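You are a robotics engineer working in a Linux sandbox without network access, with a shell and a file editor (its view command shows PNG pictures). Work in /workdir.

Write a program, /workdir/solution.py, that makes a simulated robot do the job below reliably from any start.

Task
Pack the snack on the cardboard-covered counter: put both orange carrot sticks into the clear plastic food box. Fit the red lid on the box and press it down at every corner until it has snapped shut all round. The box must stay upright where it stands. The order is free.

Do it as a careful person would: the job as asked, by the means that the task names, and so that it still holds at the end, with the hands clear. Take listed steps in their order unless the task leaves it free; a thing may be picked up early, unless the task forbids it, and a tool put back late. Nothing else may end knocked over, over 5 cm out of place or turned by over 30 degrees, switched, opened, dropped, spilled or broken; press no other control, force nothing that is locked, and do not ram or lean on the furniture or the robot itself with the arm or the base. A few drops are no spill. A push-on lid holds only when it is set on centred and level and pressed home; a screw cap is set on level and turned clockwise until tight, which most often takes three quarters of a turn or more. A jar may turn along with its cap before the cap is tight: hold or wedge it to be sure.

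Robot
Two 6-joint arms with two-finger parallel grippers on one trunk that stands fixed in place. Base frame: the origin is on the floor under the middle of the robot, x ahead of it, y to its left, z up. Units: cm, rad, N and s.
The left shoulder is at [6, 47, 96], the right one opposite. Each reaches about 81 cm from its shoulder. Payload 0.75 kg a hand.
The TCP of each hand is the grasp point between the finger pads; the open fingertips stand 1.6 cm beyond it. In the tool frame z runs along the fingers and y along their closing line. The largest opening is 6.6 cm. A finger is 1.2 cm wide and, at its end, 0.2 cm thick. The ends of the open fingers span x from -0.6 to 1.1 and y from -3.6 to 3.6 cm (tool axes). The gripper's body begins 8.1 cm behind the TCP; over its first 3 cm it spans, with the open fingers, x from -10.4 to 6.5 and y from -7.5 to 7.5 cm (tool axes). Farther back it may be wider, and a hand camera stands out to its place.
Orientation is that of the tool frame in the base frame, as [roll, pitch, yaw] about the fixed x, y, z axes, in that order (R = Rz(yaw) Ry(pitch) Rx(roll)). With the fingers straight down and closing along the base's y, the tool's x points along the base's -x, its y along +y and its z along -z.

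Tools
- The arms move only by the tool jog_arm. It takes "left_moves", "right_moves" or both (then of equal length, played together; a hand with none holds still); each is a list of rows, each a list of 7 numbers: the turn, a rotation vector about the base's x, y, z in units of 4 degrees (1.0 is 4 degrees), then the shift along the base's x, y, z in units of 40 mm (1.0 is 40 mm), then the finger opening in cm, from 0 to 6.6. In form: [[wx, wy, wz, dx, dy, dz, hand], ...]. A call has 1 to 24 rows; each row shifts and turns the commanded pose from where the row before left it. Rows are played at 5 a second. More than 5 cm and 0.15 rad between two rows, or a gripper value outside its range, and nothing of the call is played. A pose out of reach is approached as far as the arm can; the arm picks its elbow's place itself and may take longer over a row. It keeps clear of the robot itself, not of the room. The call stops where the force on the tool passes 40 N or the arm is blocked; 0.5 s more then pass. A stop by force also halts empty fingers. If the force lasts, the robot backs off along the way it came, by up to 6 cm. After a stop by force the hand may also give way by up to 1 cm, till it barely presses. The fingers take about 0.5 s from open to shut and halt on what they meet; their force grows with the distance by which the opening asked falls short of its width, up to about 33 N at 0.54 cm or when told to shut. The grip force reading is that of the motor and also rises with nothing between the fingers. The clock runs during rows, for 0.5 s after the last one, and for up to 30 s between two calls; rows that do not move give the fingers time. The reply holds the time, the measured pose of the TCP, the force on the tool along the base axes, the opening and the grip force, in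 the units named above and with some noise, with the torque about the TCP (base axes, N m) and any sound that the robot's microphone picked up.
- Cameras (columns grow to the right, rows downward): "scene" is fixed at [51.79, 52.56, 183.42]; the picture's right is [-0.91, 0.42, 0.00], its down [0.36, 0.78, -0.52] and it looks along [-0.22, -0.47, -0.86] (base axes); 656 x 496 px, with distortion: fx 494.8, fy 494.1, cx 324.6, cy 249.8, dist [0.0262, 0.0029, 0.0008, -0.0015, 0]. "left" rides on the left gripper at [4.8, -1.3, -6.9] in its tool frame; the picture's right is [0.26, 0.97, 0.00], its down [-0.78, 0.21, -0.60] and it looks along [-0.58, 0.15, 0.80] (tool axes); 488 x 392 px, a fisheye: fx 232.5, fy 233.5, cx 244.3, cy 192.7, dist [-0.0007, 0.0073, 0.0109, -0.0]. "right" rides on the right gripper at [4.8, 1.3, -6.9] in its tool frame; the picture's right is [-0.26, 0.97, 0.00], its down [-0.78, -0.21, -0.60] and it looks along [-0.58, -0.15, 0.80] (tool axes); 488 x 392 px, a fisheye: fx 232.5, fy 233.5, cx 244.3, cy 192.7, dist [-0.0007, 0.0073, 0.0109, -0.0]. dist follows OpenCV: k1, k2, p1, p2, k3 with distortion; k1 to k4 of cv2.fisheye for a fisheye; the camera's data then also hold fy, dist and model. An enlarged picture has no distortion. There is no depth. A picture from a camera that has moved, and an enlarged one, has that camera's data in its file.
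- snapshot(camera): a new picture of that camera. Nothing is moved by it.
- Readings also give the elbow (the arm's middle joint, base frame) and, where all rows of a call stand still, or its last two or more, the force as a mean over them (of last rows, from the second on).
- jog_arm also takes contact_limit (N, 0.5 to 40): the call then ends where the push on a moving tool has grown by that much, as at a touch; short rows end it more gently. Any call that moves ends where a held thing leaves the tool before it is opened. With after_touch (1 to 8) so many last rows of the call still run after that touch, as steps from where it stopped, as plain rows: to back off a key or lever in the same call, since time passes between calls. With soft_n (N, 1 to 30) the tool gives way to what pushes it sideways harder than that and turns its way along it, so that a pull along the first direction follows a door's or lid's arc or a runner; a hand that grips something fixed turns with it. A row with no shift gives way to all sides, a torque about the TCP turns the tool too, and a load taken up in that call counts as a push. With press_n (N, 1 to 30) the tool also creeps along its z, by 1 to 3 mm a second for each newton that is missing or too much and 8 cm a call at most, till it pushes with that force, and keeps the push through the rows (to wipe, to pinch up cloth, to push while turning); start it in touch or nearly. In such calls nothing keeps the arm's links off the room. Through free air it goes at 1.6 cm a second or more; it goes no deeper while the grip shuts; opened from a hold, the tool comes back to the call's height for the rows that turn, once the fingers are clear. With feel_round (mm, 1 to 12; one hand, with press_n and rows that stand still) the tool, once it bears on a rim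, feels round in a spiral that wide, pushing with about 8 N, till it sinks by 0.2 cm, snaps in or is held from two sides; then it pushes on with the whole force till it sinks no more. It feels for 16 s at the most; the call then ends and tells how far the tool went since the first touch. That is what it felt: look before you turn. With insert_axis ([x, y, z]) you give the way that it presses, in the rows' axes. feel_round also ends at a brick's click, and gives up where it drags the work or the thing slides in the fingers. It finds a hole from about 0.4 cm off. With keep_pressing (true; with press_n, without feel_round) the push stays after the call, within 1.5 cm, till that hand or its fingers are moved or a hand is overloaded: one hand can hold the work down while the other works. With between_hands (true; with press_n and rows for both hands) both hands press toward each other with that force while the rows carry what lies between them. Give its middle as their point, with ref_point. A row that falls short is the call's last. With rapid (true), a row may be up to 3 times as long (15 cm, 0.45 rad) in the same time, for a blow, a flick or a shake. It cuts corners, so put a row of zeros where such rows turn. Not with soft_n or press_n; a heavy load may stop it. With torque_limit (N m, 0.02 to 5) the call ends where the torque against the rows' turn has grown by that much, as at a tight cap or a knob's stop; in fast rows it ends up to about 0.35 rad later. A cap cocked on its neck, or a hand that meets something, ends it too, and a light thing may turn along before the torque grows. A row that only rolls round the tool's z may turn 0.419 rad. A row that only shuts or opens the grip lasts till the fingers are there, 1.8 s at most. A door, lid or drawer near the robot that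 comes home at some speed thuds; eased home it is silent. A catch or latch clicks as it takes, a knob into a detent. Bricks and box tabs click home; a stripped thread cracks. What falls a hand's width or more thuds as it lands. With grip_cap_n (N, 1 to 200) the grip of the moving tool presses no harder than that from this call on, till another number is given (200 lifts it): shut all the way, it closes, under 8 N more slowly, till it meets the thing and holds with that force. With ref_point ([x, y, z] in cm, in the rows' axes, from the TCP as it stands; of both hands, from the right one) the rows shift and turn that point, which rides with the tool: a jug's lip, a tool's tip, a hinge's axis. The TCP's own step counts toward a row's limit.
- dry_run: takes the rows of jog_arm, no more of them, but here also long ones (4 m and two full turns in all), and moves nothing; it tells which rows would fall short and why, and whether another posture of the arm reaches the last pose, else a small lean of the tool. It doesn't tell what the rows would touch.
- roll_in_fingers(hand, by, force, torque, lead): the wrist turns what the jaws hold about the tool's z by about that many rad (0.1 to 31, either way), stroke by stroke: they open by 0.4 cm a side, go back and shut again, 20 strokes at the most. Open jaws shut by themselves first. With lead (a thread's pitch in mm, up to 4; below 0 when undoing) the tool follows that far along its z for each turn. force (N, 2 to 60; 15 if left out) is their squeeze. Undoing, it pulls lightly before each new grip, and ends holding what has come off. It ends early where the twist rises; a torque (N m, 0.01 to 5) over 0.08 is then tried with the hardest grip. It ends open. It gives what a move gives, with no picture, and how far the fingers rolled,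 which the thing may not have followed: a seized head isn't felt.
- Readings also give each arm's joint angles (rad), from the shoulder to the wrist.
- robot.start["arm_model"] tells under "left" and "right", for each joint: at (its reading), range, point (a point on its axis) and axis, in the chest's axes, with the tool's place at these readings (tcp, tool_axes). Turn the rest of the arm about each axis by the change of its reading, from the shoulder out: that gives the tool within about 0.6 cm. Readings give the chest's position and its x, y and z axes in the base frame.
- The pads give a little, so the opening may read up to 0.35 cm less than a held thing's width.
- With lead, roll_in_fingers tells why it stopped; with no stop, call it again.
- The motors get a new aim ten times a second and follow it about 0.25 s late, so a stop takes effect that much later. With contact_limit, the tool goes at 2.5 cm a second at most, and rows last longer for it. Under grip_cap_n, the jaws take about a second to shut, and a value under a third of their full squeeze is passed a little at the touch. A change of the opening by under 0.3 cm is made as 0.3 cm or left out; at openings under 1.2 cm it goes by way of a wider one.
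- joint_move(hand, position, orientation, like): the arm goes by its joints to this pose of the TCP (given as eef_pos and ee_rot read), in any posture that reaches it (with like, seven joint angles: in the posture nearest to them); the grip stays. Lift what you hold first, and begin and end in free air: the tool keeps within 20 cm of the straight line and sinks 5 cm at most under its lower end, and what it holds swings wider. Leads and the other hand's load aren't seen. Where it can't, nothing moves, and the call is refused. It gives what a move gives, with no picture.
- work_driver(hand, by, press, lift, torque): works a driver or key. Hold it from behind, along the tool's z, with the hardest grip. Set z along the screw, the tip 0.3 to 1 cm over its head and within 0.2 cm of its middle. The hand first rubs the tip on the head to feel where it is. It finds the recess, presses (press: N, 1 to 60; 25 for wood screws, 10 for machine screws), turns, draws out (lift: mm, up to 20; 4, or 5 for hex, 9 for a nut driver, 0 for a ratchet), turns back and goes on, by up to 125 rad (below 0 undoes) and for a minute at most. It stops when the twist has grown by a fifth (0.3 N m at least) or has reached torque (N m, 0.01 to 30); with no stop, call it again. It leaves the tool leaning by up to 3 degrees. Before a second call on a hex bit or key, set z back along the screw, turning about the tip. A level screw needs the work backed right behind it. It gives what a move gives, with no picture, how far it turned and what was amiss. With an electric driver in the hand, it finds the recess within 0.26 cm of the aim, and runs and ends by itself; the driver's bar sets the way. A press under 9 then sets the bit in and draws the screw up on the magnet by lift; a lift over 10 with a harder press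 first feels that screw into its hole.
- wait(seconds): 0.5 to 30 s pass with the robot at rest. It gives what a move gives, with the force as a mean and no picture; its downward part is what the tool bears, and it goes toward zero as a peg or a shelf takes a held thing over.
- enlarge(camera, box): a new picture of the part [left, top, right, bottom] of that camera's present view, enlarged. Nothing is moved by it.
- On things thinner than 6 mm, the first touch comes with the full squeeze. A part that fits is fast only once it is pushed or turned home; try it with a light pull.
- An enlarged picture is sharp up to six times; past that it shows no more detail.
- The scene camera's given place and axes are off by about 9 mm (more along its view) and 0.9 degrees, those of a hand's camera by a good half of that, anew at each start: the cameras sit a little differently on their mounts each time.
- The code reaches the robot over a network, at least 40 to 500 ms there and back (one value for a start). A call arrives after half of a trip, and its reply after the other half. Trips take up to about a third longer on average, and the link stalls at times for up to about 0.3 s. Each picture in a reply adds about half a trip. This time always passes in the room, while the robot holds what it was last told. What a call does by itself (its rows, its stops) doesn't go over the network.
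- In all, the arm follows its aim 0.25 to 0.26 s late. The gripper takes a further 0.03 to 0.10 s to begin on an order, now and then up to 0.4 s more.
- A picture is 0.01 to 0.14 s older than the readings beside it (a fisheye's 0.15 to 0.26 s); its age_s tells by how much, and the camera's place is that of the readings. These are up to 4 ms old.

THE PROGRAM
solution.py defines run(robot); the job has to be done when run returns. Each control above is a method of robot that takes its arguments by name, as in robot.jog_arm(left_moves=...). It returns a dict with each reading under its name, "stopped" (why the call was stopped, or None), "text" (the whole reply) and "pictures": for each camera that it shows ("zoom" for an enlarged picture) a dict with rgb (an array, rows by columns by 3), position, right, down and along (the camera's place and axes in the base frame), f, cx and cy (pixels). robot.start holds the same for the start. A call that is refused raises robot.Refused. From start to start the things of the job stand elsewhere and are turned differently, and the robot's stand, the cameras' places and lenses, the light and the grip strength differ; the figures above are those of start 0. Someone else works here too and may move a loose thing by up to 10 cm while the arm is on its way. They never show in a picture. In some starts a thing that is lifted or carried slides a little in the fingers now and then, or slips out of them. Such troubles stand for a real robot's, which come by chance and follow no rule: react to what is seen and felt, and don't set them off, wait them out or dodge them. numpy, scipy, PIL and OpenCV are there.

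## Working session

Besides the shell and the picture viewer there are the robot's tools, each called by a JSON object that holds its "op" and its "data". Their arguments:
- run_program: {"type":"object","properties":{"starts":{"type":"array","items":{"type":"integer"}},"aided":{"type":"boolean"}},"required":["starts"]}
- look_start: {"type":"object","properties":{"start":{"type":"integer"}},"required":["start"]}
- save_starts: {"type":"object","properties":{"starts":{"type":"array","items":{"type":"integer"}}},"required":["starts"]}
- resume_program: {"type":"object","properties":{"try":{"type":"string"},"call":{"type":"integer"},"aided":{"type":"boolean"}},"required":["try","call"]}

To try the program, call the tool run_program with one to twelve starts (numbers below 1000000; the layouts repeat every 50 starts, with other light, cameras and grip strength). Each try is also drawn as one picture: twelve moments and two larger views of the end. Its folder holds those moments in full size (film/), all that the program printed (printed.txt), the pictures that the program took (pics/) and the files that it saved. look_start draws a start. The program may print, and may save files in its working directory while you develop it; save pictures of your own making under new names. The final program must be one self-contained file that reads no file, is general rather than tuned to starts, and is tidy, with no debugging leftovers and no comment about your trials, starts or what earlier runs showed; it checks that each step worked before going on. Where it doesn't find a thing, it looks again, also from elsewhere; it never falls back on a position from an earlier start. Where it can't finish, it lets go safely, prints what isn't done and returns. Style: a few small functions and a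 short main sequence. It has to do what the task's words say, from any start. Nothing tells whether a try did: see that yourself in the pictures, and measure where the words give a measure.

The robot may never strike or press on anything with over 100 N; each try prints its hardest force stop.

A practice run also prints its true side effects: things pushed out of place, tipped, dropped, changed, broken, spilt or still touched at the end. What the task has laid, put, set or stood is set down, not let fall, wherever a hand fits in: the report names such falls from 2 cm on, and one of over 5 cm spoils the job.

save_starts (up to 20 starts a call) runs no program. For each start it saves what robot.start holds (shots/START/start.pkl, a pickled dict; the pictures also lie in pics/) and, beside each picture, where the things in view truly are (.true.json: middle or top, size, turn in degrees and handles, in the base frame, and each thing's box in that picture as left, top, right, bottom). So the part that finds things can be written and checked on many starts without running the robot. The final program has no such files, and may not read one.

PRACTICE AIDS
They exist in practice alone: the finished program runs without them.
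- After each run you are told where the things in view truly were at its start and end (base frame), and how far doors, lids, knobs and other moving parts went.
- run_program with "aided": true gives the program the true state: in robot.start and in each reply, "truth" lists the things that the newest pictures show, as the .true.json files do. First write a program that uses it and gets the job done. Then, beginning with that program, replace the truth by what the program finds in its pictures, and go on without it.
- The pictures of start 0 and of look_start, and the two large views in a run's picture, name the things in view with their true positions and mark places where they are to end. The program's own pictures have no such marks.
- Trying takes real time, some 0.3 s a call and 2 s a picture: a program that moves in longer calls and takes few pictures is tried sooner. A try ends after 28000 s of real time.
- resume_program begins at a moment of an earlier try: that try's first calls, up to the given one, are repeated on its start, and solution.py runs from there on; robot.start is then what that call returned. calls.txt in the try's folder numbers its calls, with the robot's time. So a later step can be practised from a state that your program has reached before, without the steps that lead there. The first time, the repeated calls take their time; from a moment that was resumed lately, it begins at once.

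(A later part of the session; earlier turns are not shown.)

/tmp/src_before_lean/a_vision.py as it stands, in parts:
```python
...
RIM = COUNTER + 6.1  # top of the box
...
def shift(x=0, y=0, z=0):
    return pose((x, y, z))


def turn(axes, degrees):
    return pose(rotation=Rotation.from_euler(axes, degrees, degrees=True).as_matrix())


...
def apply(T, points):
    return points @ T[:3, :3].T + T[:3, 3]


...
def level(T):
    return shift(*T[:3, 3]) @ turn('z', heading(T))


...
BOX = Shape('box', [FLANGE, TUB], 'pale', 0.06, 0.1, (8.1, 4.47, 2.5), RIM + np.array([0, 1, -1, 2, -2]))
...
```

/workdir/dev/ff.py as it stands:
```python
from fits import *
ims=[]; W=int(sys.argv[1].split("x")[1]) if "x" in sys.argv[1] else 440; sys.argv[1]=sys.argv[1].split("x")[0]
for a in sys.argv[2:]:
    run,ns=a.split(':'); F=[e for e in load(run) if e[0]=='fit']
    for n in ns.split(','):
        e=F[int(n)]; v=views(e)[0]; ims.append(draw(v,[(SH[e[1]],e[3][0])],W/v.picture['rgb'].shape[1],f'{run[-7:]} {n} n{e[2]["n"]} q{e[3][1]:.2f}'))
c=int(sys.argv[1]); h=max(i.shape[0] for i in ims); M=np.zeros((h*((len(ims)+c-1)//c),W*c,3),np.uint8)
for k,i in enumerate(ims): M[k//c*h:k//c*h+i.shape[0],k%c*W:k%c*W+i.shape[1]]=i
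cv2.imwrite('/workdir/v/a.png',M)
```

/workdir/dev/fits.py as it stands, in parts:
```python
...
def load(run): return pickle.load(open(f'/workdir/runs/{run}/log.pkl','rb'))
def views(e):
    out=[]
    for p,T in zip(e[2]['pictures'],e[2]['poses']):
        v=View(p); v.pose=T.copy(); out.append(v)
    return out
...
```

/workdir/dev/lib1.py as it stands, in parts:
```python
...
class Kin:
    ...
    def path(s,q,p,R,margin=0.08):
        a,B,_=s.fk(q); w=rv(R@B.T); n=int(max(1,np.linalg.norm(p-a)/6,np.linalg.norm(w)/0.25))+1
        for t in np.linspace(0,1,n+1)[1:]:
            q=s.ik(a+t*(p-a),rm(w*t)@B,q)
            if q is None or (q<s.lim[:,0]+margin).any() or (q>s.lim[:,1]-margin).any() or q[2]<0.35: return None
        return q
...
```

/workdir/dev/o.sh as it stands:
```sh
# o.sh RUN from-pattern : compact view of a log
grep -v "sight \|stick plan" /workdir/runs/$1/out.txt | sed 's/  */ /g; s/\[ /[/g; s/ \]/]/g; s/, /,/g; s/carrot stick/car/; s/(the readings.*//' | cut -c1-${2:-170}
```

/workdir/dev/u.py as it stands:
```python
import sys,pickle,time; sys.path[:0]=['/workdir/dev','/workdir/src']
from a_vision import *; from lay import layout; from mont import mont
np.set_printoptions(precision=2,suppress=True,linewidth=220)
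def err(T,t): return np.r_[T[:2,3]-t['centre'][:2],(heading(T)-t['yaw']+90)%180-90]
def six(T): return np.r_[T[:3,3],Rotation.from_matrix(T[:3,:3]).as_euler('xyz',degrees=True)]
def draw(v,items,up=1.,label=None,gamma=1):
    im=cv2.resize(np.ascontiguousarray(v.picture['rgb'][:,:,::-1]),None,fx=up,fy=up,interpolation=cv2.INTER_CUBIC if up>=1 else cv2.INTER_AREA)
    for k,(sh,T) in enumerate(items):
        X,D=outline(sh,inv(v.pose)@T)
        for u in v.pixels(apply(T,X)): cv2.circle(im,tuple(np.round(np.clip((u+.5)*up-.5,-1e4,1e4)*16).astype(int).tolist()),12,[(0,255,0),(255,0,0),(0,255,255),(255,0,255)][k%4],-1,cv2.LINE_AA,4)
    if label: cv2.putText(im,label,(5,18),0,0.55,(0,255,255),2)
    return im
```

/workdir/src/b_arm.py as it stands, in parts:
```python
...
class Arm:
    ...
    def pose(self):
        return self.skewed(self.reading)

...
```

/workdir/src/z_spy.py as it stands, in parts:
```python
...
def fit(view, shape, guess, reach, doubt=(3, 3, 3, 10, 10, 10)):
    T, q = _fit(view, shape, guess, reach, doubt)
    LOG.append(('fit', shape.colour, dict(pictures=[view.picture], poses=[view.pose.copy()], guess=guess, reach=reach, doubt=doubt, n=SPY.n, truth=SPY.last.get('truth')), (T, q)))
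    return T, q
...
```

View /workdir/v/a.png

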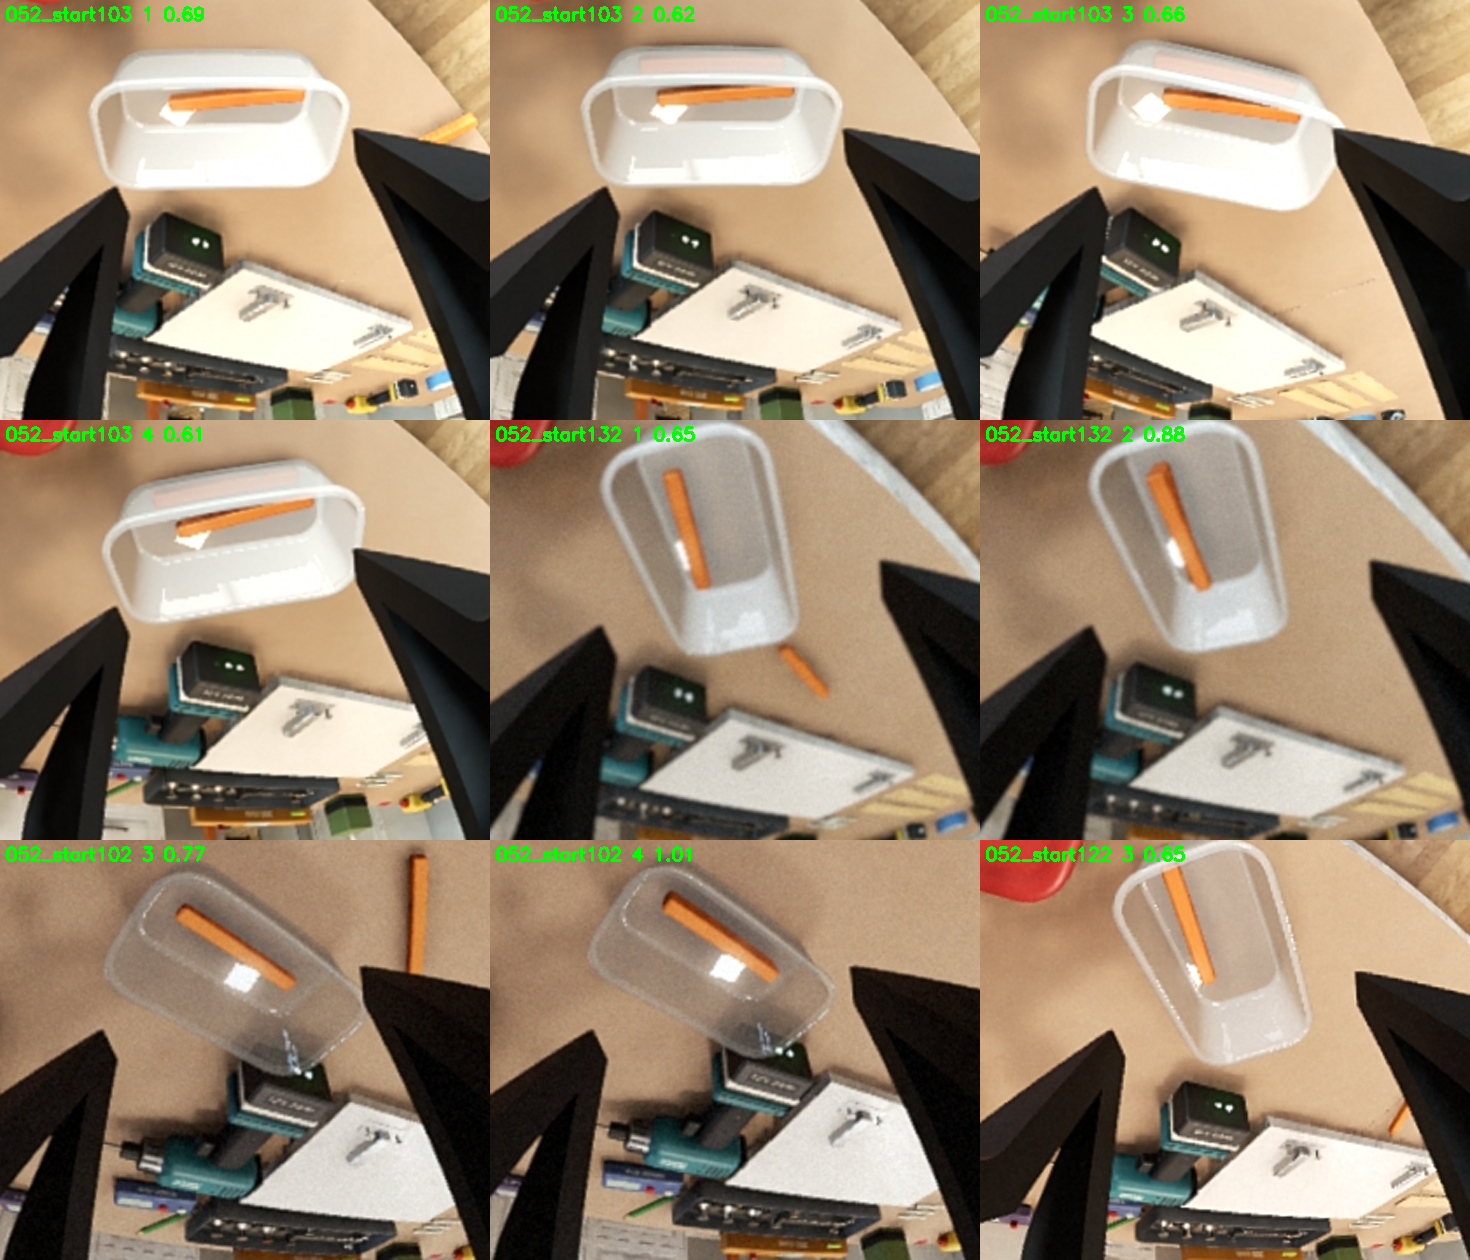

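```bash
cd /workdir/dev; python3 fits.py 052_start122 | awk '$NF==2 || $NF==0.75' ; sh o.sh 052_start116 2>/dev/null | head -0; cd ..; sh dev/o.sh 052_start116 | grep -E "held|close box|laid|opened|^!|found \[3[0-9.]* -[0-9]" | cut -c1-170; cd dev; python3 fits.py 052_start116 | awk '$NF==2 || $NF==0.75'; grep -n "sight box" ../runs/052_start122/out.txt | tail -8;  grep -n "sight box" ../runs/052_start116/out.txt
```

```text
49 orange 37 [ 33.56   9.7  106.04 -15.61 -10.54  43.62] 0.23 2
85 orange 85 [ 35.04  10.09 106.13 -22.65 -11.93  33.75] 0.90 2
86 pale 92 [43.9  -2.43 96.99  0.01 -0.08 44.17] 0.61 0.75
126 orange 137 [  34.69    9.76  105.97   17.28    6.61 -143.5 ] 0.33 2
163 orange 183 [  32.43    8.79  105.57   20.47    8.61 -123.04] 0.40 2
164 pale 190 [45.35 -3.33 94.69  0.1   0.06 47.27] 0.58 0.75
 found [33.95 -7.93 97.39 0. 0. 12.05] [(33.5,-7.8,94.5,-168.0,0)] skew [0.29 1.59 0.01]
! sticks seen 0.00 0 29.2
 held [0.18 0.05 0.04 0.03 0.84 -0.72] 0.84 1.08 [(41.3,4.7,92.0,-65.0,0),(34.7,7.2,107.9,-169.0,17)]
 close box [33.22 -7.74 97.76 -0.02 -0.01 8.37] 0.26 [(33.5,-7.8,94.5,-168.0,0)]
! the box is no longer where it was 45 106.7
 found [33.88 -7.95 97.25 0. 0. 12.25] [(33.5,-7.8,94.5,-168.0,0)] skew [0.15 2.04 0.01]
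! sticks seen 0.00 0 150.8
 held [0.12 0.06 0.01 0.18 0.68 -0.63] 0.82 1.08 [(41.3,4.7,92.0,-65.0,0),(36.6,6.1,107.3,178.0,19)]
 close box [32.99 -6.8 97.45 0. -0. 7.91] 0.00 [(33.5,-7.8,94.5,-168.0,0)]
! the box is no longer where it was 98 224.8
 found [33.92 -7.9 97.29 0. 0. 12.07] [(33.5,-7.8,94.5,-168.0,0)] skew [0.4 1.55 0.01]
! sticks seen 0.00 0 269.2
 held [0.1 -0.02 -0.04 0.08 -0.29 0.21] 0.82 1.08 [(41.3,4.7,92.0,-65.0,0),(33.9,7.7,107.1,-162.0,21)]
 close box [33.37 -7.67 97.25 0.01 -0.25 8.3] 0.60 [(33.5,-7.8,94.5,-168.0,0)]
 laid 1.08 True [(41.3,4.7,92.0,-65.0,0),(33.4,-9.7,93.2,-169.0,19)] [(33.4,-7.8,94.5,-168.0,0)]
 opened 1.61 [(41.3,4.7,92.0,-65.0,0),(32.8,-9.6,92.4,-168.0,0)] [(32.3,-7.6,94.5,-167.0,0)]
 found [35.22 -7.38 97.16 0. 0. 15.71] [(31.6,-7.0,94.5,-165.0,0)] skew [-1.69 -6.11 0.34]
! sticks seen 0.75 1 378.6
 held [0.22 -0.03 0.05 0.27 -2.73 -2.12] 0.96 1.08 [(25.4,3.6,109.4,22.0,14),(32.0,-8.8,92.4,-168.0,0)]
 close box [32.64 -6.46 97.1 -0.01 -0.54 11.25] 0.70 [(31.6,-7.0,94.5,-165.0,0)]
 laid 1.08 False [(31.8,-8.5,93.5,15.0,17),(32.1,-9.1,92.5,-168.0,9)] [(31.6,-7.0,94.5,-165.0,0)]
 opened 1.67 [(31.5,-8.3,92.5,17.0,90),(32.2,-9.7,92.4,-165.0,0)] [(31.6,-7.0,94.5,-165.0,0)]
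 found [34.69 -6.77 97.34 0. 0. 16.38] [(31.6,-7.0,94.5,-165.0,0)] skew [0.41 -4.88 0.15]
! sticks seen 1.45 2 481.1
! end 216 484.8
49 orange 38 [  35.68    7.71  108.     13.42   -8.18 -174.22] 0.84 2
50 pale 45 [33.22 -7.74 97.76 -0.02 -0.01  8.37] 0.26 0.75
86 orange 91 [ 37.31   6.59 107.49  13.96  -9.5  173.19] 0.82 2
87 pale 98 [32.99 -6.8  97.45  0.   -0.    7.91] 0.00 0.75
123 orange 144 [  34.98    8.44  107.58   13.81  -10.18 -164.46] 0.82 2
124 pale 151 [33.37 -7.67 97.25  0.01 -0.25  8.3 ] 0.60 0.75
164 orange 195 [  26.27    4.4   109.87   12.69   -0.89 -161.86] 0.96 2
165 pale 202 [32.64 -6.46 97.1  -0.01 -0.54 11.25] 0.70 0.75
72:    sight box [ 46.77  -5.51  99.6   -7.99  -3.05 135.21] m 0.22
76:    sight box [43.82 -1.93 96.8   2.51  0.75 47.51] m 0.83
77:    sight box [ 55.9  -15.39 100.12  -5.96  -6.55  94.95] m 0.41
89:    sight box [45.22 -3.2  96.19  1.17  0.23 46.58] m 0.67
90:    sight box [ 55.56 -10.4  100.41  -4.96  -4.76  94.24] m 0.43
91:    sight box [ 41.95   3.88  98.22  -3.27   0.16 143.38] m 0.28
100:    sight box [44.02 -2.22 97.23 -0.13  0.05 47.65] m 0.99
101:    sight box [ 46.28  -5.69  99.8  -11.88  -6.66 136.99] m 0.14
2:    sight box [34.41 -8.01 97.56 -0.62 -1.5  12.05] m 0.94
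6:    sight box [34.36 -6.4  96.84  3.52 -1.89  7.86] m 0.86
18:    sight box [32.97 -6.72 97.26  1.15  0.53  7.71] m 0.75
25:    sight box [33.99 -7.92 97.28  0.04 -0.46 12.25] m 0.98
29:    sight box [34.11 -7.39 97.54 -0.94  0.08  7.88] m 0.86
41:    sight box [33.03 -6.75 97.22  0.84 -0.25  7.9 ] m 0.80
42:    sight box [ 36.83  -4.59  97.48 -17.37   0.99   6.95] m 0.11
49:    sight box [33.79 -7.97 97.26 -0.14  0.53 12.07] m 0.98
53:    sight box [34.1  -7.51 97.41 -0.98 -0.15  7.95] m 0.91
65:    sight box [33.05 -6.76 97.25  0.98  0.05  8.03] m 0.73
66:    sight box [ 35.57  -4.73  94.99  -3.76   4.78 111.69] m 0.15
74:    sight box [33.11 -6.82 96.79  4.06  6.83 15.71] m 0.64
78:    sight box [32.03 -6.52 97.38 -0.86 -0.98 11.39] m 0.89
90:    sight box [31.78 -6.48 97.4   0.77  0.95 11.03] m 0.85
98:    sight box [35.02 -7.33 97.4  -2.35 -0.6  16.38] m 0.75
```

```bash
cd /workdir/dev; python3 ff.py 3x520 052_start122:49,126,164 052_start116:50,87,124
```

```text
(no output)
```

View /workdir/v/a.png

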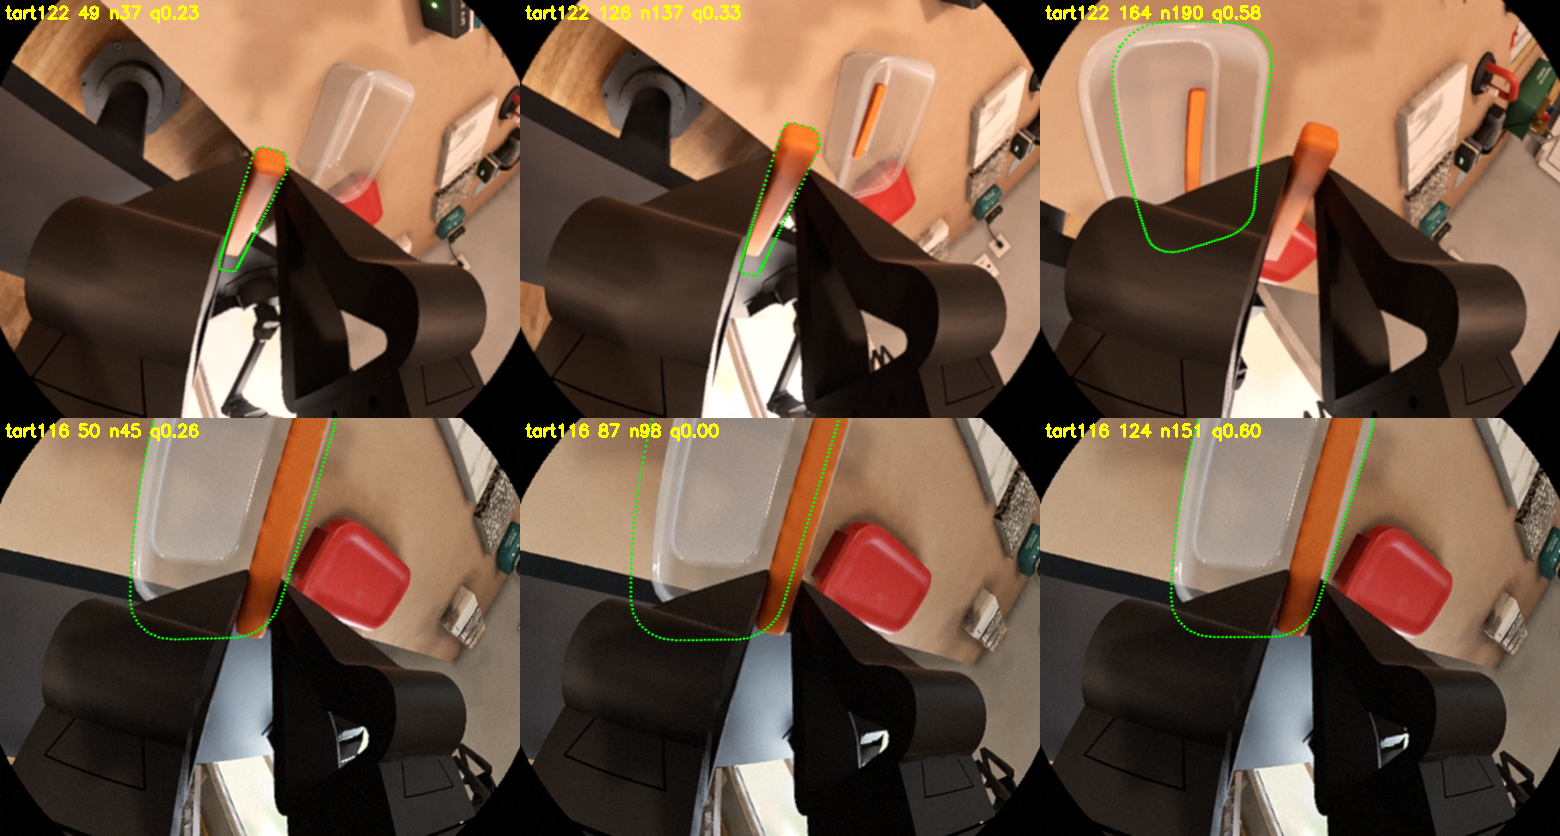

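```bash
cd /workdir/dev; cat u.py | head -20; cat > t95.py <<'E'
from fits import *
import glob,os,re
data=[]
for d in sorted(glob.glob('/workdir/runs/*')):
    run=os.path.basename(d)
    if int(run[:3])<25 or not os.path.exists(d+'/log.pkl'): continue
    try: L=load(run)
    except Exception: continue
    held=None; last_truth=None; ex=None
    for e in L:
        if e[0]=='call' and 'truth' in e[3] and e[1]!='snapshot': last_truth=e[3]['truth']
        if e[0]!='fit': continue
        if e[1]=='orange' and e[2]['reach']==2: held=e
        if e[1]=='pale' and e[2]['reach']==0.75 and held is not None:
            tr=e[2]['truth'] or last_truth
            b=[x for x in tr if x['name']=='food box']; s=[x for x in tr if x['name']=='carrot stick' and x['centre'][2]>96]
            if not s: s=[x for x in last_truth if x['name']=='carrot stick' and x['centre'][2]>96]
            if b and s: data.append((run,held,e,b[0],s[0]))
pickle.dump(data,open('/tmp/t95.pkl','wb')); print(len(data))
E
python3 t95.py; cat > t96.py <<'E'
from fits import *
data=pickle.load(open('/tmp/t95.pkl','rb'))
def err(T,held,e,b,s):
    st=e[2]['poses'][0]@inv(held[2]['poses'][0])@held[3][0]@shift(z=-.55)
    B=shift(*b['centre'][:2],RIM)@turn('z',b['yaw'])
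    if B[:2,0]@T[:2,0]<0: B=B@turn('z',180)
    return apply(inv(T),st[:3,3])-apply(inv(B),np.array(s['centre']))
if __name__=='__main__':
    for run,held,e,b,s in data:
        print(run,'hq %.2f'%held[3][1],'loc',err(e[2]['guess'],held,e,b,s),'z %.1f'%e[2]['guess'][2,3],'close',err(e[3][0],held,e,b,s),'z %.1f q %.2f'%(e[3][0][2,3],e[3][1]))
E
python3 t96.py | cut -c1-150
```

```text
import sys,pickle,time; sys.path[:0]=['/workdir/dev','/workdir/src']
from a_vision import *; from lay import layout; from mont import mont
np.set_printoptions(precision=2,suppress=True,linewidth=220)
def err(T,t): return np.r_[T[:2,3]-t['centre'][:2],(heading(T)-t['yaw']+90)%180-90]
def six(T): return np.r_[T[:3,3],Rotation.from_matrix(T[:3,:3]).as_euler('xyz',degrees=True)]
def draw(v,items,up=1.,label=None,gamma=1):
    im=cv2.resize(np.ascontiguousarray(v.picture['rgb'][:,:,::-1]),None,fx=up,fy=up,interpolation=cv2.INTER_CUBIC if up>=1 else cv2.INTER_AREA)
    for k,(sh,T) in enumerate(items):
        X,D=outline(sh,inv(v.pose)@T)
        for u in v.pixels(apply(T,X)): cv2.circle(im,tuple(np.round(np.clip((u+.5)*up-.5,-1e4,1e4)*16).astype(int).tolist()),12,[(0,255,0),(255,0,0),(0,255,255),(255,0,255)][k%4],-1,cv2.LINE_AA,4)
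    if label: cv2.putText(im,label,(5,18),0,0.55,(0,255,255),2)
    return im
120
026_start52 hq 0.73 loc [-0.41  0.11 -0.04] z 97.6 close [-0.03  0.09  0.06] z 97.5 q 0.66
026_start52 hq 0.80 loc [-0.58  0.02  0.02] z 97.6 close [-0.08  0.03  0.18] z 97.4 q 0.78
026_start53 hq 0.51 loc [-0.14 -0.68  0.11] z 97.8 close [-0.11 -0.16 -0.08] z 97.9 q 0.75
026_start53 hq 0.43 loc [ 0.01 -1.08  0.29] z 97.6 close [-0.05 -0.35 -0.04] z 98.0 q 0.75
026_start54 hq 0.75 loc [ 0.27 -0.1  -0.12] z 98.0 close [ 0.11 -0.06  0.22] z 97.6 q 0.70
026_start54 hq 0.70 loc [0.35 0.7  0.65] z 97.5 close [0.07 0.16 0.44] z 97.7 q 0.76
026_start56 hq 0.83 loc [ 0.16 -0.28  0.32] z 97.2 close [-0.02 -0.04  0.1 ] z 97.4 q 0.69
026_start56 hq 0.88 loc [ 0.34 -0.35  0.4 ] z 97.4 close [-0.07  0.05  0.24] z 97.5 q 0.71
026_start57 hq 0.56 loc [ 0.16 -0.38  0.94] z 96.6 close [ 0.05 -0.25  0.34] z 97.2 q 0.66
026_start57 hq 0.48 loc [-0.26 -0.58  0.24] z 96.6 close [-0.38 -0.53 -0.36] z 97.2 q 0.72
026_start60 hq 0.81 loc [-0.09 -0.22 -0.28] z 97.5 close [ 0.03 -0.24 -0.52] z 97.7 q 0.69
026_start60 hq 0.81 loc [-0.75 -0.37 -0.62] z 97.5 close [-0.65 -0.32 -0.87] z 97.8 q 0.75
026_start61 hq 0.89 loc [ 1.06 -0.5   0.08] z 97.9 close [ 0.06 -0.01  0.47] z 97.5 q 0.60
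026_start62 hq 0.90 loc [ 0.89 -0.43  0.94] z 97.0 close [ 0.8  -0.05  0.71] z 97.2 q 0.68
026_start62 hq 0.87 loc [ 0.03 -0.23  0.75] z 97.1 close [ 0.16 -0.18  0.45] z 97.4 q 0.69
026_start63 hq 0.94 loc [ 0.3  -0.38  0.58] z 97.2 close [ 0.16 -0.17  0.26] z 97.5 q 0.72
026_start63 hq 0.87 loc [ 0.44 -0.1   0.1 ] z 97.5 close [ 0.16 -0.01  0.15] z 97.4 q 0.71
026_start64 hq 0.76 loc [-0.46  0.21 -0.57] z 97.4 close [-0.92  0.21 -0.56] z 97.4 q 0.69
026_start64 hq 0.72 loc [0.25 0.1  0.11] z 97.8 close [-0.08 -0.    0.28] z 97.6 q 0.68
029_start53 hq 0.95 loc [ 0.02 -0.94  0.47] z 97.4 close [-0.03 -0.25 -0.03] z 97.9 q 0.81
029_start53 hq 0.93 loc [ 0.13 -0.65  0.18] z 98.0 close [ 0.15 -0.13  0.2 ] z 98.0 q 0.76
029_start57 hq 0.91 loc [ 0.05 -0.28 -0.04] z 97.4 close [-0.02 -0.08  0.08] z 97.3 q 0.68
029_start57 hq 0.89 loc [ 0.1  -0.36  0.  ] z 97.4 close [ 0.09 -0.17  0.06] z 97.3 q 0.70
029_start60 hq 0.94 loc [ 0.03 -0.04  0.62] z 97.5 close [ 0.15 -0.08  0.36] z 97.7 q 0.67
029_start60 hq 0.90 loc [ 0.07 -0.03  0.34] z 97.5 close [ 0.12 -0.09  0.11] z 97.7 q 0.69
029_start61 hq 0.85 loc [ 0.88 -0.83  0.83] z 97.1 close [ 0.22 -0.2   0.27] z 97.6 q 0.65
029_start61 hq 0.91 loc [ 0.93 -0.88  0.93] z 96.9 close [ 0.18 -0.29  0.22] z 97.6 q 0.66
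029_start62 hq 0.96 loc [ 0.09 -0.05  0.48] z 97.1 close [-0.02 -0.02  0.18] z 97.4 q 0.68
029_start62 hq 0.94 loc [-0.28 -0.09  0.5 ] z 97.1 close [-0.37 -0.06  0.21] z 97.4 q 0.70
029_start63 hq 0.90 loc [ 0.4  -0.32  0.37] z 97.3 close [ 0.16 -0.06  0.21] z 97.5 q 0.74
029_start63 hq 0.91 loc [ 0.26 -0.05  0.33] z 97.4 close [0.06 0.01 0.24] z 97.5 q 0.72
029_start65 hq 0.90 loc [-0.92  0.19  0.45] z 97.4 close [-0.01 -0.07  0.41] z 97.4 q 0.54
029_start65 hq 0.90 loc [-0.82 -0.01  0.74] z 96.9 close [ 0.   -0.28  0.25] z 97.4 q 0.56
029_start67 hq 0.98 loc [ 0.07 -0.45  0.5 ] z 97.2 close [ 0.08 -0.18  0.15] z 97.5 q 0.58
029_start67 hq 1.00 loc [ 0.06 -0.42  0.56] z 97.2 close [ 0.12 -0.19  0.23] z 97.6 q 0.68
042_start104 hq 0.52 loc [-0.11 -0.04  0.79] z 97.0 close [0.04 0.05 0.28] z 97.5 q 0.71
042_start104 hq 0.59 loc [ 0.02 -0.17  0.45] z 97.3 close [0.04 0.04 0.31] z 97.4 q 0.73
042_start106 hq 0.92 loc [ 0.02 -0.34  0.3 ] z 97.4 close [-0.08 -0.01  0.1 ] z 97.6 q 0.61
042_start106 hq 0.93 loc [ 0.05 -0.38  0.15] z 97.4 close [-0.05 -0.07 -0.02] z 97.6 q 0.56
042_start108 hq 0.81 loc [ 0.42 -0.06 -0.14] z 97.5 close [0.07 0.1  0.12] z 97.2 q 0.66
042_start108 hq 0.86 loc [ 0.43 -0.03 -0.17] z 97.5 close [0.01 0.01 0.05] z 97.3 q 0.68
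042_start110 hq 0.78 loc [-0.29 -0.23 -0.13] z 97.9 close [-0.02 -0.16  0.08] z 97.7 q 0.74
042_start110 hq 0.82 loc [-0.35 -0.13 -0.05] z 98.0 close [-0.01 -0.1   0.16] z 97.8 q 0.72
042_start112 hq 0.92 loc [-0.29  0.    0.6 ] z 97.0 close [-0.35  0.01  0.26] z 97.3 q 0.67
042_start112 hq 0.86 loc [-0.63 -0.    0.8 ] z 97.3 close [-0.65 -0.04  0.83] z 97.3 q 0.68
042_start114 hq 0.89 loc [-0.11 -0.1  -0.35] z 98.2 close [-0.24  0.04  0.14] z 97.8 q 0.60
042_start114 hq 0.94 loc [-0.15 -0.48 -0.26] z 98.1 close [-0.33 -0.1   0.04] z 97.8 q 0.67
042_start116 hq 0.91 loc [1.34 0.06 0.31] z 97.8 close [0.48 0.3  0.69] z 97.4 q 0.67
042_start116 hq 0.96 loc [ 0.52 -0.08  0.14] z 97.4 close [0.87 0.03 0.3 ] z 97.2 q 0.44
042_start119 hq 0.93 loc [ 0.15 -0.29  0.77] z 97.0 close [-0.01 -0.14  0.32] z 97.5 q 0.68
042_start119 hq 0.91 loc [ 0.65 -1.04  2.21] z 95.8 close [ 0.56 -1.18  2.26] z 95.7 q 0.38
042_start122 hq 0.70 loc [ 0.94 -0.59  0.66] z 96.9 close [0.69 0.28 1.  ] z 96.6 q 0.33
042_start124 hq 0.95 loc [ 0.38 -0.04  0.18] z 97.4 close [0.16 0.05 0.3 ] z 97.3 q 0.67
042_start124 hq 0.95 loc [ 0.35 -0.07  0.31] z 97.4 close [0.14 0.   0.47] z 97.3 q 0.64
043_start106 hq 0.99 loc [ 0.07 -0.39  0.2 ] z 97.4 close [-0.02 -0.03  0.01] z 97.6 q 0.58
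043_start106 hq 1.03 loc [ 0.14 -0.44  0.26] z 97.4 close [ 0.01 -0.05  0.02] z 97.6 q 0.64
043_start109 hq 0.91 loc [-0.68 -0.37  0.46] z 97.6 close [-0.81 -0.01  0.29] z 97.8 q 0.68
043_start109 hq 0.95 loc [-0.56 -0.16  0.21] z 97.9 close [-0.64 -0.    0.28] z 97.8 q 0.70
043_start111 hq 0.97 loc [ 0.79 -0.26  0.35] z 97.5 close [ 0.15 -0.06  0.13] z 97.7 q 0.69
043_start111 hq 0.91 loc [ 0.79 -0.61  0.31] z 97.7 close [ 0.07 -0.02  0.14] z 97.9 q 0.68
043_start114 hq 0.89 loc [-0.01 -0.13 -0.38] z 98.2 close [-0.14  0.07  0.07] z 97.8 q 0.61
043_start114 hq 0.93 loc [-0.18 -0.12 -0.48] z 98.3 close [-0.37  0.02 -0.  ] z 97.8 q 0.65
043_start117 hq 0.86 loc [ 0.17 -0.23  0.6 ] z 97.2 close [ 0.06 -0.1   0.3 ] z 97.5 q 0.58
043_start117 hq 0.83 loc [ 0.23 -0.14  0.69] z 97.3 close [ 0.12 -0.04  0.46] z 97.5 q 0.65
043_start120 hq 0.96 loc [ 0.91 -1.2   1.43] z 96.2 close [ 0.34 -0.41  0.23] z 97.4 q 0.69
043_start120 hq 0.84 loc [-0.07  0.04  0.62] z 97.1 close [ 0.   -0.04  0.24] z 97.5 q 0.65
043_start122 hq 0.73 loc [ 0.77 -0.84  0.14] z 96.9 close [0.48 0.   0.52] z 96.5 q 0.34
043_start122 hq 0.89 loc [ 0.24 -0.16  0.58] z 97.0 close [-0.15  0.12  0.44] z 97.1 q 0.50
043_start123 hq 0.83 loc [0.27 0.49 0.2 ] z 97.1 close [0.21 0.2  0.24] z 97.1 q 0.70
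043_start123 hq 0.83 loc [0.25 0.45 0.21] z 97.1 close [0.26 0.18 0.18] z 97.1 q 0.70
043_start125 hq 0.93 loc [0.38 0.57 0.11] z 97.8 close [0.36 0.15 0.22] z 97.7 q 0.65
043_start125 hq 0.99 loc [0.29 0.57 0.12] z 97.7 close [0.31 0.09 0.17] z 97.7 q 0.65
043_start126 hq 0.97 loc [ 0.42  0.14 -0.09] z 97.4 close [-0.04 -0.04  0.18] z 97.1 q 0.63
043_start126 hq 0.90 loc [ 0.5  -0.32  0.7 ] z 96.8 close [ 0.07 -0.2   0.39] z 97.1 q 0.78
050_start127 hq 0.72 loc [ 1.03 -0.73  0.22] z 97.0 close [ 0.06 -0.19  0.12] z 97.1 q 0.64
050_start127 hq 0.86 loc [0.66 0.15 0.36] z 96.9 close [-0.05  0.12  0.29] z 96.9 q 0.76
050_start128 hq 0.82 loc [-0.37 -0.39  0.35] z 97.3 close [-0.1  -0.07  0.18] z 97.4 q 0.68
050_start128 hq 0.79 loc [-0.13 -0.23  0.63] z 97.2 close [ 0.03 -0.07  0.4 ] z 97.5 q 0.72
050_start129 hq 0.98 loc [ 0.87 -0.22 -0.49] z 98.2 close [-0.06 -0.04 -0.11] z 97.8 q 0.65
050_start129 hq 0.93 loc [ 0.92 -0.23 -0.29] z 98.1 close [ 0.24  0.09 -0.6 ] z 98.4 q 0.43
050_start130 hq 0.86 loc [0.25 0.04 0.12] z 97.2 close [ 0.   -0.04  0.15] z 97.2 q 0.70
050_start130 hq 0.87 loc [ 0.32 -0.06  0.34] z 97.2 close [ 0.02 -0.13  0.32] z 97.2 q 0.75
050_start131 hq 0.81 loc [0.63 0.6  0.01] z 97.3 close [0.38 0.12 0.22] z 97.1 q 0.67
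050_start131 hq 0.80 loc [0.46 0.3  0.13] z 97.3 close [0.22 0.12 0.28] z 97.2 q 0.70
050_start132 hq 0.94 loc [-0.12 -0.01  0.26] z 97.9 close [ 0.11 -0.05  0.18] z 98.0 q 0.70
050_start132 hq 0.87 loc [-0.05 -0.3   0.53] z 97.4 close [-0.05  0.1   0.23] z 97.7 q 0.62
050_start133 hq 0.95 loc [ 0.86 -0.38 -0.27] z 97.7 close [-0.42 -0.09  0.12] z 97.3 q 0.73
050_start134 hq 0.74 loc [-1.36 -0.    0.96] z 97.1 close [-0.05 -0.04  0.5 ] z 97.5 q 0.66
050_start134 hq 0.64 loc [-1.47 -0.08  1.16] z 97.0 close [-0.05 -0.06  0.66] z 97.5 q 0.69
050_start135 hq 0.96 loc [-0.56  0.4  -0.02] z 97.5 close [-0.02 -0.07  0.04] z 97.4 q 0.63
050_start135 hq 0.90 loc [-0.57  0.44  0.18] z 97.5 close [-0.02 -0.01  0.29] z 97.4 q 0.65
050_start136 hq 0.85 loc [0.39 0.07 0.08] z 97.3 close [0.09 0.01 0.15] z 97.2 q 0.72
050_start136 hq 0.87 loc [0.31 0.27 0.16] z 97.2 close [0.07 0.14 0.16] z 97.2 q 0.75
050_start137 hq 0.95 loc [-0.  -0.  -0.1] z 97.9 close [0.01 0.11 0.16] z 97.7 q 0.68
050_start137 hq 0.92 loc [0.08 0.09 0.29] z 97.4 close [-0.12  0.09  0.21] z 97.5 q 0.70
050_start138 hq 1.00 loc [ 0.67 -0.06  0.07] z 97.3 close [-0.09 -0.13  0.19] z 97.2 q 0.70
050_start138 hq 0.91 loc [0.74 0.1  0.26] z 97.2 close [ 0.08 -0.06  0.23] z 97.2 q 0.68
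052_start102 hq 0.92 loc [-0.5   0.13  0.48] z 97.3 close [-0.09  0.06  0.48] z 97.4 q 0.71
052_start102 hq 0.94 loc [-0.33  0.17  0.2 ] z 97.4 close [0.03 0.17 0.2 ] z 97.4 q 0.69
052_start103 hq 0.82 loc [ 0.01 -0.62  0.42] z 97.7 close [ 0.01 -0.1   0.14] z 98.0 q 0.77
052_start103 hq 0.69 loc [0.15 0.12 0.08] z 98.0 close [0.15 0.01 0.14] z 98.0 q 0.72
052_start105 hq 0.84 loc [-0.16 -0.11  0.59] z 97.6 close [-0.05  0.15  0.38] z 97.8 q 0.75
052_start105 hq 0.97 loc [ 0.07 -0.15  0.37] z 97.7 close [0.18 0.   0.19] z 97.8 q 0.71
052_start108 hq 0.62 loc [0.52 0.1  0.13] z 97.4 close [0.02 0.06 0.25] z 97.2 q 0.68
052_start108 hq 0.82 loc [ 0.5  -0.13  0.06] z 97.3 close [ 0.05 -0.05  0.1 ] z 97.2 q 0.68
052_start116 hq 0.84 loc [ 1.28 -0.84 -0.22] z 97.5 close [ 1.27 -0.03 -0.44] z 97.8 q 0.26
052_start116 hq 0.82 loc [ 1.31 -0.84 -0.19] z 97.4 close [ 1.31 -0.97 -0.21] z 97.4 q 0.00
052_start116 hq 0.82 loc [ 1.42 -0.56  0.23] z 97.5 close [1.25 0.2  0.47] z 97.3 q 0.60
052_start116 hq 0.96 loc [ 0.47  0.06 -0.43] z 97.6 close [-0.12  0.05  0.1 ] z 97.1 q 0.70
052_start122 hq 0.90 loc [ 0.26 -0.39 -0.26] z 97.3 close [ 0.43 -0.07  0.01] z 97.0 q 0.61
052_start122 hq 0.40 loc [-0.25  1.56  0.84] z 96.6 close [-0.24  1.55  2.72] z 94.7 q 0.58
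052_start126 hq 0.96 loc [ 0.27  0.07 -0.11] z 97.6 close [ 0.28 -0.09  0.05] z 97.4 q 0.38
052_start126 hq 0.98 loc [ 0.42  0.26 -0.3 ] z 97.6 close [0.02 0.03 0.01] z 97.3 q 0.42
052_start127 hq 0.78 loc [ 1.49 -0.26  1.71] z 95.3 close [ 0.88 -0.52 -0.06] z 97.1 q 0.34
052_start127 hq 0.48 loc [ 0.69 -0.66  0.11] z 97.0 close [-0.16 -0.24  0.02] z 97.1 q 0.70
052_start127 hq 0.61 loc [ 0.7  -0.42  0.31] z 96.9 close [-0.07 -0.12  0.14] z 97.1 q 0.70
052_start132 hq 0.87 loc [-0.25 -0.33  0.1 ] z 97.7 close [-0.24  0.03  0.14] z 97.7 q 0.64
052_start132 hq 0.53 loc [-0.32 -0.43  0.02] z 97.9 close [-0.09  0.02  0.22] z 97.7 q 0.65
052_start133 hq 0.87 loc [0.65 0.04 0.14] z 97.3 close [-0.09 -0.05  0.32] z 97.1 q 0.70
052_start133 hq 0.95 loc [ 0.65 -0.09  0.87] z 96.8 close [ 0.17 -0.13  0.34] z 97.3 q 0.74
```

```bash
cd /workdir/dev; cat > t97.py <<'E'
from t96 import *
from multiprocessing import Pool
cv2.setNumThreads(1)
def slide(T,cam,z):
    p=T[:3,3]; return pose(cam+(p-cam)*(z-cam[2])/(p[2]-cam[2]),T[:3,:3])
def one(d):
    run,held,e,b,s=d; v=views(e)[0]; g=e[2]['guess']; cam=held[2]['poses'][0][:3,3]; out=[]
    D=(0.5,0.5,0.5,0.5,0.5,0.7)
    g2=slide(g,cam,97.45); g3=slide(g,cam,np.clip(g[2,3],97.2,97.8))
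    for G,reach,doubt in ((g,.75,D),(g2,.75,D),(g3,.75,D),(g2,1.0,D),(g2,.75,(0.5,.5,.1,.5,.5,.7)),(g2,1.1,(0.5,.5,.1,.5,.5,.7)),(g2,1.1,(0.5,.5,.04,.5,.5,.7))):
        T,q=fit(v,BOX,G,reach,doubt); out.append(np.r_[err(T,held,e,b,s),q,T[2,3]])
    return np.array(out)
if __name__=='__main__':
    R=np.array(Pool(2).map(one,data)); pickle.dump(R,open('/tmp/t97.pkl','wb'))
    for k in range(R.shape[1]):
        r=R[:,k]; print(k,'rms',r[:,:3].std(0),'mean',r[:,:3].mean(0),'bad y',(abs(r[:,1])>.5).sum(),'bad z',(abs(r[:,2]-.2)>.7).sum(),'lowq',(r[:,3]<.3).sum())
    for d,r in zip(data,R):
        if (abs(r[:,1])>.5).any() or (abs(r[:,2]-.2)>.7).any() or (r[:,3]<.3).any(): print(d[0],' | '.join('%5.2f %5.2f q%.2f'%tuple(x[1:4]) for x in r))
E
python3 t97.py
```

```text
0 rms [0.33 0.24 0.39] mean [ 0.06 -0.04  0.21] bad y 5 bad z 8 lowq 3
1 rms [0.34 0.45 0.24] mean [ 0.03 -0.12  0.18] bad y 6 bad z 4 lowq 7
2 rms [0.32 0.36 0.28] mean [ 0.04 -0.09  0.19] bad y 5 bad z 5 lowq 6
3 rms [0.31 0.43 0.24] mean [ 0.03 -0.1   0.18] bad y 5 bad z 3 lowq 5
4 rms [0.35 0.42 0.23] mean [ 0.01 -0.11  0.18] bad y 6 bad z 2 lowq 6
5 rms [0.32 0.34 0.23] mean [ 0.01 -0.07  0.18] bad y 3 bad z 2 lowq 5
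6 rms [0.33 0.35 0.29] mean [ 0.02 -0.06  0.2 ] bad y 2 bad z 3 lowq 6
026_start57 -0.53 -0.36 q0.72 | -0.53 -0.37 q0.72 | -0.53 -0.37 q0.72 | -0.53 -0.37 q0.72 | -0.52 -0.41 q0.73 | -0.52 -0.41 q0.73 | -0.49 -0.57 q0.65
026_start60 -0.24 -0.52 q0.70 | -0.24 -0.52 q0.70 | -0.24 -0.52 q0.70 | -0.24 -0.52 q0.70 | -0.24 -0.50 q0.70 | -0.24 -0.50 q0.70 | -0.27 -0.36 q0.71
026_start60 -0.33 -0.86 q0.73 | -0.33 -0.86 q0.73 | -0.33 -0.86 q0.73 | -0.33 -0.86 q0.72 | -0.33 -0.83 q0.73 | -0.33 -0.83 q0.73 | -0.34 -0.67 q0.65
026_start64  0.21 -0.56 q0.69 |  0.21 -0.56 q0.70 |  0.21 -0.56 q0.69 |  0.21 -0.56 q0.69 |  0.21 -0.56 q0.70 |  0.20 -0.56 q0.69 |  0.20 -0.57 q0.69
029_start53 -0.13  0.20 q0.76 | -0.13  0.20 q0.76 | -0.13  0.20 q0.76 | -0.13  0.20 q0.76 | -0.16  0.25 q0.76 | -0.16  0.25 q0.76 | -0.05  0.70 q0.24
042_start116  0.28 -0.60 q0.27 |  0.28 -0.61 q0.27 |  0.28 -0.60 q0.27 |  0.03  0.27 q0.77 |  0.02  0.24 q0.44 |  0.03  0.24 q0.78 |  0.03  0.15 q0.75
042_start119 -1.09  2.03 q0.38 | -1.82  0.57 q0.02 | -0.96  1.69 q0.36 | -0.53  0.56 q0.65 | -1.85  0.54 q0.04 | -0.53  0.55 q0.65 | -0.54  0.54 q0.65
042_start122  0.28  1.00 q0.34 | -1.62  0.42 q0.10 | -0.07  0.74 q0.16 | -1.57  0.41 q0.10 | -1.70  0.14 q0.10 |  0.04  0.15 q0.11 |  0.05  0.11 q0.11
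043_start120 -0.41  0.23 q0.69 | -0.41  0.22 q0.68 | -0.41  0.23 q0.68 | -2.66  0.44 q0.30 | -0.41  0.22 q0.68 | -0.41  0.22 q0.68 | -0.41  0.21 q0.68
043_start122  0.00  0.52 q0.34 | -2.19  0.10 q0.10 | -1.10  0.27 q0.15 | -0.37  0.05 q0.17 | -0.92 -0.35 q0.10 |  0.13 -0.35 q0.23 |  0.13 -0.39 q0.23
050_start129  0.09 -0.60 q0.43 |  0.03 -0.06 q0.46 |  0.03 -0.08 q0.45 |  0.03 -0.06 q0.46 | -0.03  0.34 q0.46 | -0.03  0.34 q0.46 | -0.03  0.39 q0.45
052_start116 -0.03 -0.44 q0.26 | -0.03 -0.42 q0.25 | -0.03 -0.44 q0.26 | -0.03 -0.42 q0.25 | -0.03 -0.13 q0.25 | -0.03 -0.13 q0.25 | -0.03 -0.13 q0.25
052_start116 -0.97 -0.21 q0.00 | -1.00 -0.23 q0.00 | -0.97 -0.21 q0.00 | -0.01 -0.43 q0.25 | -0.98 -0.21 q0.00 | -0.01 -0.21 q0.26 | -0.01 -0.21 q0.26
052_start122  1.55  2.72 q0.58 |  0.24  0.40 q0.59 |  0.24  0.41 q0.59 |  0.24  0.41 q0.59 |  0.26  0.32 q0.59 |  0.26  0.32 q0.59 |  0.32 -0.04 q0.36
052_start127 -0.52 -0.06 q0.34 | -3.37 -0.28 q0.06 | -3.36 -0.23 q0.08 | -3.38 -0.31 q0.08 | -3.42 -0.44 q0.06 | -3.42 -0.44 q0.07 | -3.42 -0.45 q0.06
```

```bash
cd /workdir/dev; cat > t98.py <<'E'
from t96 import *
from multiprocessing import Pool
cv2.setNumThreads(1)
def examined(run,e):
    # last box sighting by the same camera with open fingers
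    L=load(run); side=None; out=None; r=None; group=[]
    cam=lambda f:f[2]['pictures'][0]
    best={}
    for x in L:
        if x[0]=='call':
            if 'left_eef_pos' in x[3]: r=x[3]
            if x[1]=='snapshot': side=x[2]['camera']
        elif x[1]=='pale':
            if x[2]['n']==e[2]['n']: break
            if side!='scene' and r[side+'_opening']>6 and x[2]['reach']==1.2:
                k=best.get(side)
                if k is None or k[0]!=x[2]['n'] or x[3][1]>k[1]: best[side]=(x[2]['n'],x[3][1],x[3][0],np.array(r[side+'_eef_pos']))
    _,q,T,p=best[side]; Rn=level(T)[:3,:3]@T[:3,:3].T
    return pose(p+Rn@(T[:3,3]-p),level(T)[:3,:3])
def one(d):
    run,held,e,b,s=d; v=views(e)[0]; g=e[2]['guess']; E=examined(run,e); out=[]
    if E[:2,0]@g[:2,0]<0: E=E@turn('z',180)
    for reach,dz in ((.75,.5),(1,.15),(1.2,.15)):
        for G in (g,E,pose([*g[:2,3],E[2,3]],g[:3,:3])):
            T,q=fit(v,BOX,G,reach,(.5,.5,dz,.5,.5,.7)); out.append(np.r_[err(T,held,e,b,s),q,T[2,3]])
    out.append(np.r_[err(E,held,e,b,s),1,E[2,3]])
    return np.array(out)
if __name__=='__main__':
    R=np.array(Pool(2).map(one,data)); pickle.dump(R,open('/tmp/t98.pkl','wb'))
    sets=[[k] for k in range(10)]+[[0,1],[3,4],[6,7],[4,5],[7,8],[3,4,5]]
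    RR=np.array([[r[s][r[s][:,3].argmax()] for s in sets] for r in R])
    for k,s in enumerate(sets):
        r=RR[:,k]; ok=r[:,3]>=.25; print(s,'rms',r[ok,:3].std(0),'mean',r[ok,:3].mean(0),'bad y',(abs(r[ok,1])>.6).sum(),'bad z',(abs(r[ok,2]-.2)>.7).sum(),'lowq',(~ok).sum(),(r[:,3]<.3).sum())
    for d,r in zip(data,RR[:,9:]):
        if (abs(r[1:,1])>.5).any() or (abs(r[1:,2]-.2)>.7).any() or (r[1:,3]<.3).any(): print(d[0],' | '.join('%5.2f %5.2f q%.2f'%tuple(x[1:4]) for x in r))
E
time python3 t98.py
```

```text
[0] rms [0.31 0.23 0.39] mean [ 0.05 -0.03  0.22] bad y 2 bad z 8 lowq 1 3
[1] rms [0.36 0.29 0.61] mean [-0.03 -0.08  0.28] bad y 4 bad z 7 lowq 2 4
[2] rms [0.29 0.27 0.42] mean [ 0.02 -0.02  0.25] bad y 3 bad z 8 lowq 2 4
[3] rms [0.3  0.22 0.35] mean [ 0.03 -0.01  0.23] bad y 2 bad z 5 lowq 1 2
[4] rms [0.36 0.22 0.41] mean [-0.04 -0.06  0.24] bad y 3 bad z 7 lowq 3 5
[5] rms [0.33 0.25 0.44] mean [ 0.03 -0.01  0.25] bad y 3 bad z 7 lowq 0 3
[6] rms [0.3  0.23 0.33] mean [ 0.03 -0.03  0.22] bad y 2 bad z 5 lowq 1 2
[7] rms [0.32 0.22 0.41] mean [-0.02 -0.06  0.25] bad y 3 bad z 7 lowq 1 3
[8] rms [0.33 0.23 0.41] mean [ 0.02 -0.02  0.25] bad y 3 bad z 7 lowq 0 3
[9] rms [0.51 0.54 0.49] mean [ 0.06 -0.29  0.29] bad y 25 bad z 12 lowq 0 0
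[0, 1] rms [0.25 0.26 0.54] mean [ 0.02 -0.06  0.26] bad y 2 bad z 6 lowq 0 2
[3, 4] rms [0.28 0.14 0.29] mean [ 0.01 -0.04  0.22] bad y 0 bad z 5 lowq 0 2
[6, 7] rms [0.28 0.14 0.29] mean [ 0.01 -0.04  0.22] bad y 0 bad z 5 lowq 0 2
[4, 5] rms [0.35 0.24 0.44] mean [-0.02 -0.05  0.25] bad y 3 bad z 7 lowq 0 2
[7, 8] rms [0.3  0.22 0.41] mean [-0.02 -0.06  0.25] bad y 3 bad z 7 lowq 0 2
[3, 4, 5] rms [0.28 0.19 0.37] mean [ 0.01 -0.03  0.24] bad y 1 bad z 6 lowq 0 2
026_start57 -1.36 -0.38 q1.00 | -0.53 -0.36 q0.72 | -0.54 -0.32 q0.72 | -0.54 -0.32 q0.72 | -0.53 -0.37 q0.72 | -0.53 -0.37 q0.72 | -0.54 -0.32 q0.72
026_start60 -0.44 -0.07 q1.00 | -0.24 -0.52 q0.70 | -0.24 -0.52 q0.70 | -0.24 -0.52 q0.70 | -0.25 -0.50 q0.70 | -0.25 -0.50 q0.70 | -0.24 -0.52 q0.70
026_start60 -0.61 -0.45 q1.00 | -0.33 -0.86 q0.73 | -0.33 -0.85 q0.73 | -0.33 -0.84 q0.73 | -0.33 -0.84 q0.73 | -0.33 -0.84 q0.73 | -0.33 -0.85 q0.73
026_start64  0.44 -0.79 q1.00 |  0.21 -0.56 q0.69 |  0.20 -0.57 q0.69 |  0.20 -0.57 q0.69 |  0.20 -0.57 q0.69 |  0.20 -0.57 q0.69 |  0.20 -0.57 q0.69
042_start112 -2.71  2.92 q1.00 |  0.01  0.26 q0.67 |  0.02  0.29 q0.67 |  0.02  0.29 q0.67 | -1.31  2.80 q0.42 | -1.31  2.80 q0.51 |  0.02  0.29 q0.67
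042_start112 -0.99  1.58 q1.00 | -1.27  3.50 q0.67 | -0.03  0.90 q0.68 | -0.03  0.90 q0.68 | -0.03  0.90 q0.68 | -0.03  0.90 q0.68 | -0.03  0.90 q0.68
042_start119 -1.82  2.18 q1.00 | -2.12  4.52 q0.64 | -0.02  2.11 q0.39 | -0.02  2.11 q0.39 | -1.14  2.18 q0.38 | -1.14  2.19 q0.38 | -0.02  2.11 q0.39
042_start122  0.03  0.41 q1.00 |  0.28  1.00 q0.34 |  0.30  0.73 q0.35 |  0.30  0.73 q0.35 |  0.34  0.51 q0.34 |  0.34  0.51 q0.34 |  0.30  0.73 q0.35
050_start135 -1.39  1.97 q1.00 | -0.07  0.04 q0.63 | -0.07  0.04 q0.63 | -0.07  0.04 q0.63 |  1.30  2.75 q0.65 | -0.67  2.00 q0.33 |  1.30  2.75 q0.65
052_start116 -0.36  0.17 q1.00 | -0.04  0.17 q0.26 | -0.04  0.17 q0.26 | -0.04  0.17 q0.26 | -0.04  0.17 q0.26 | -0.04  0.17 q0.26 | -0.04  0.17 q0.26
052_start116 -0.42 -0.17 q1.00 | -0.01 -0.18 q0.26 | -0.01 -0.19 q0.26 | -0.01 -0.19 q0.26 | -0.01 -0.17 q0.26 | -0.01 -0.17 q0.26 | -0.01 -0.19 q0.26
real	1m49.821s
user	3m7.251s
sys	0m4.550s
```

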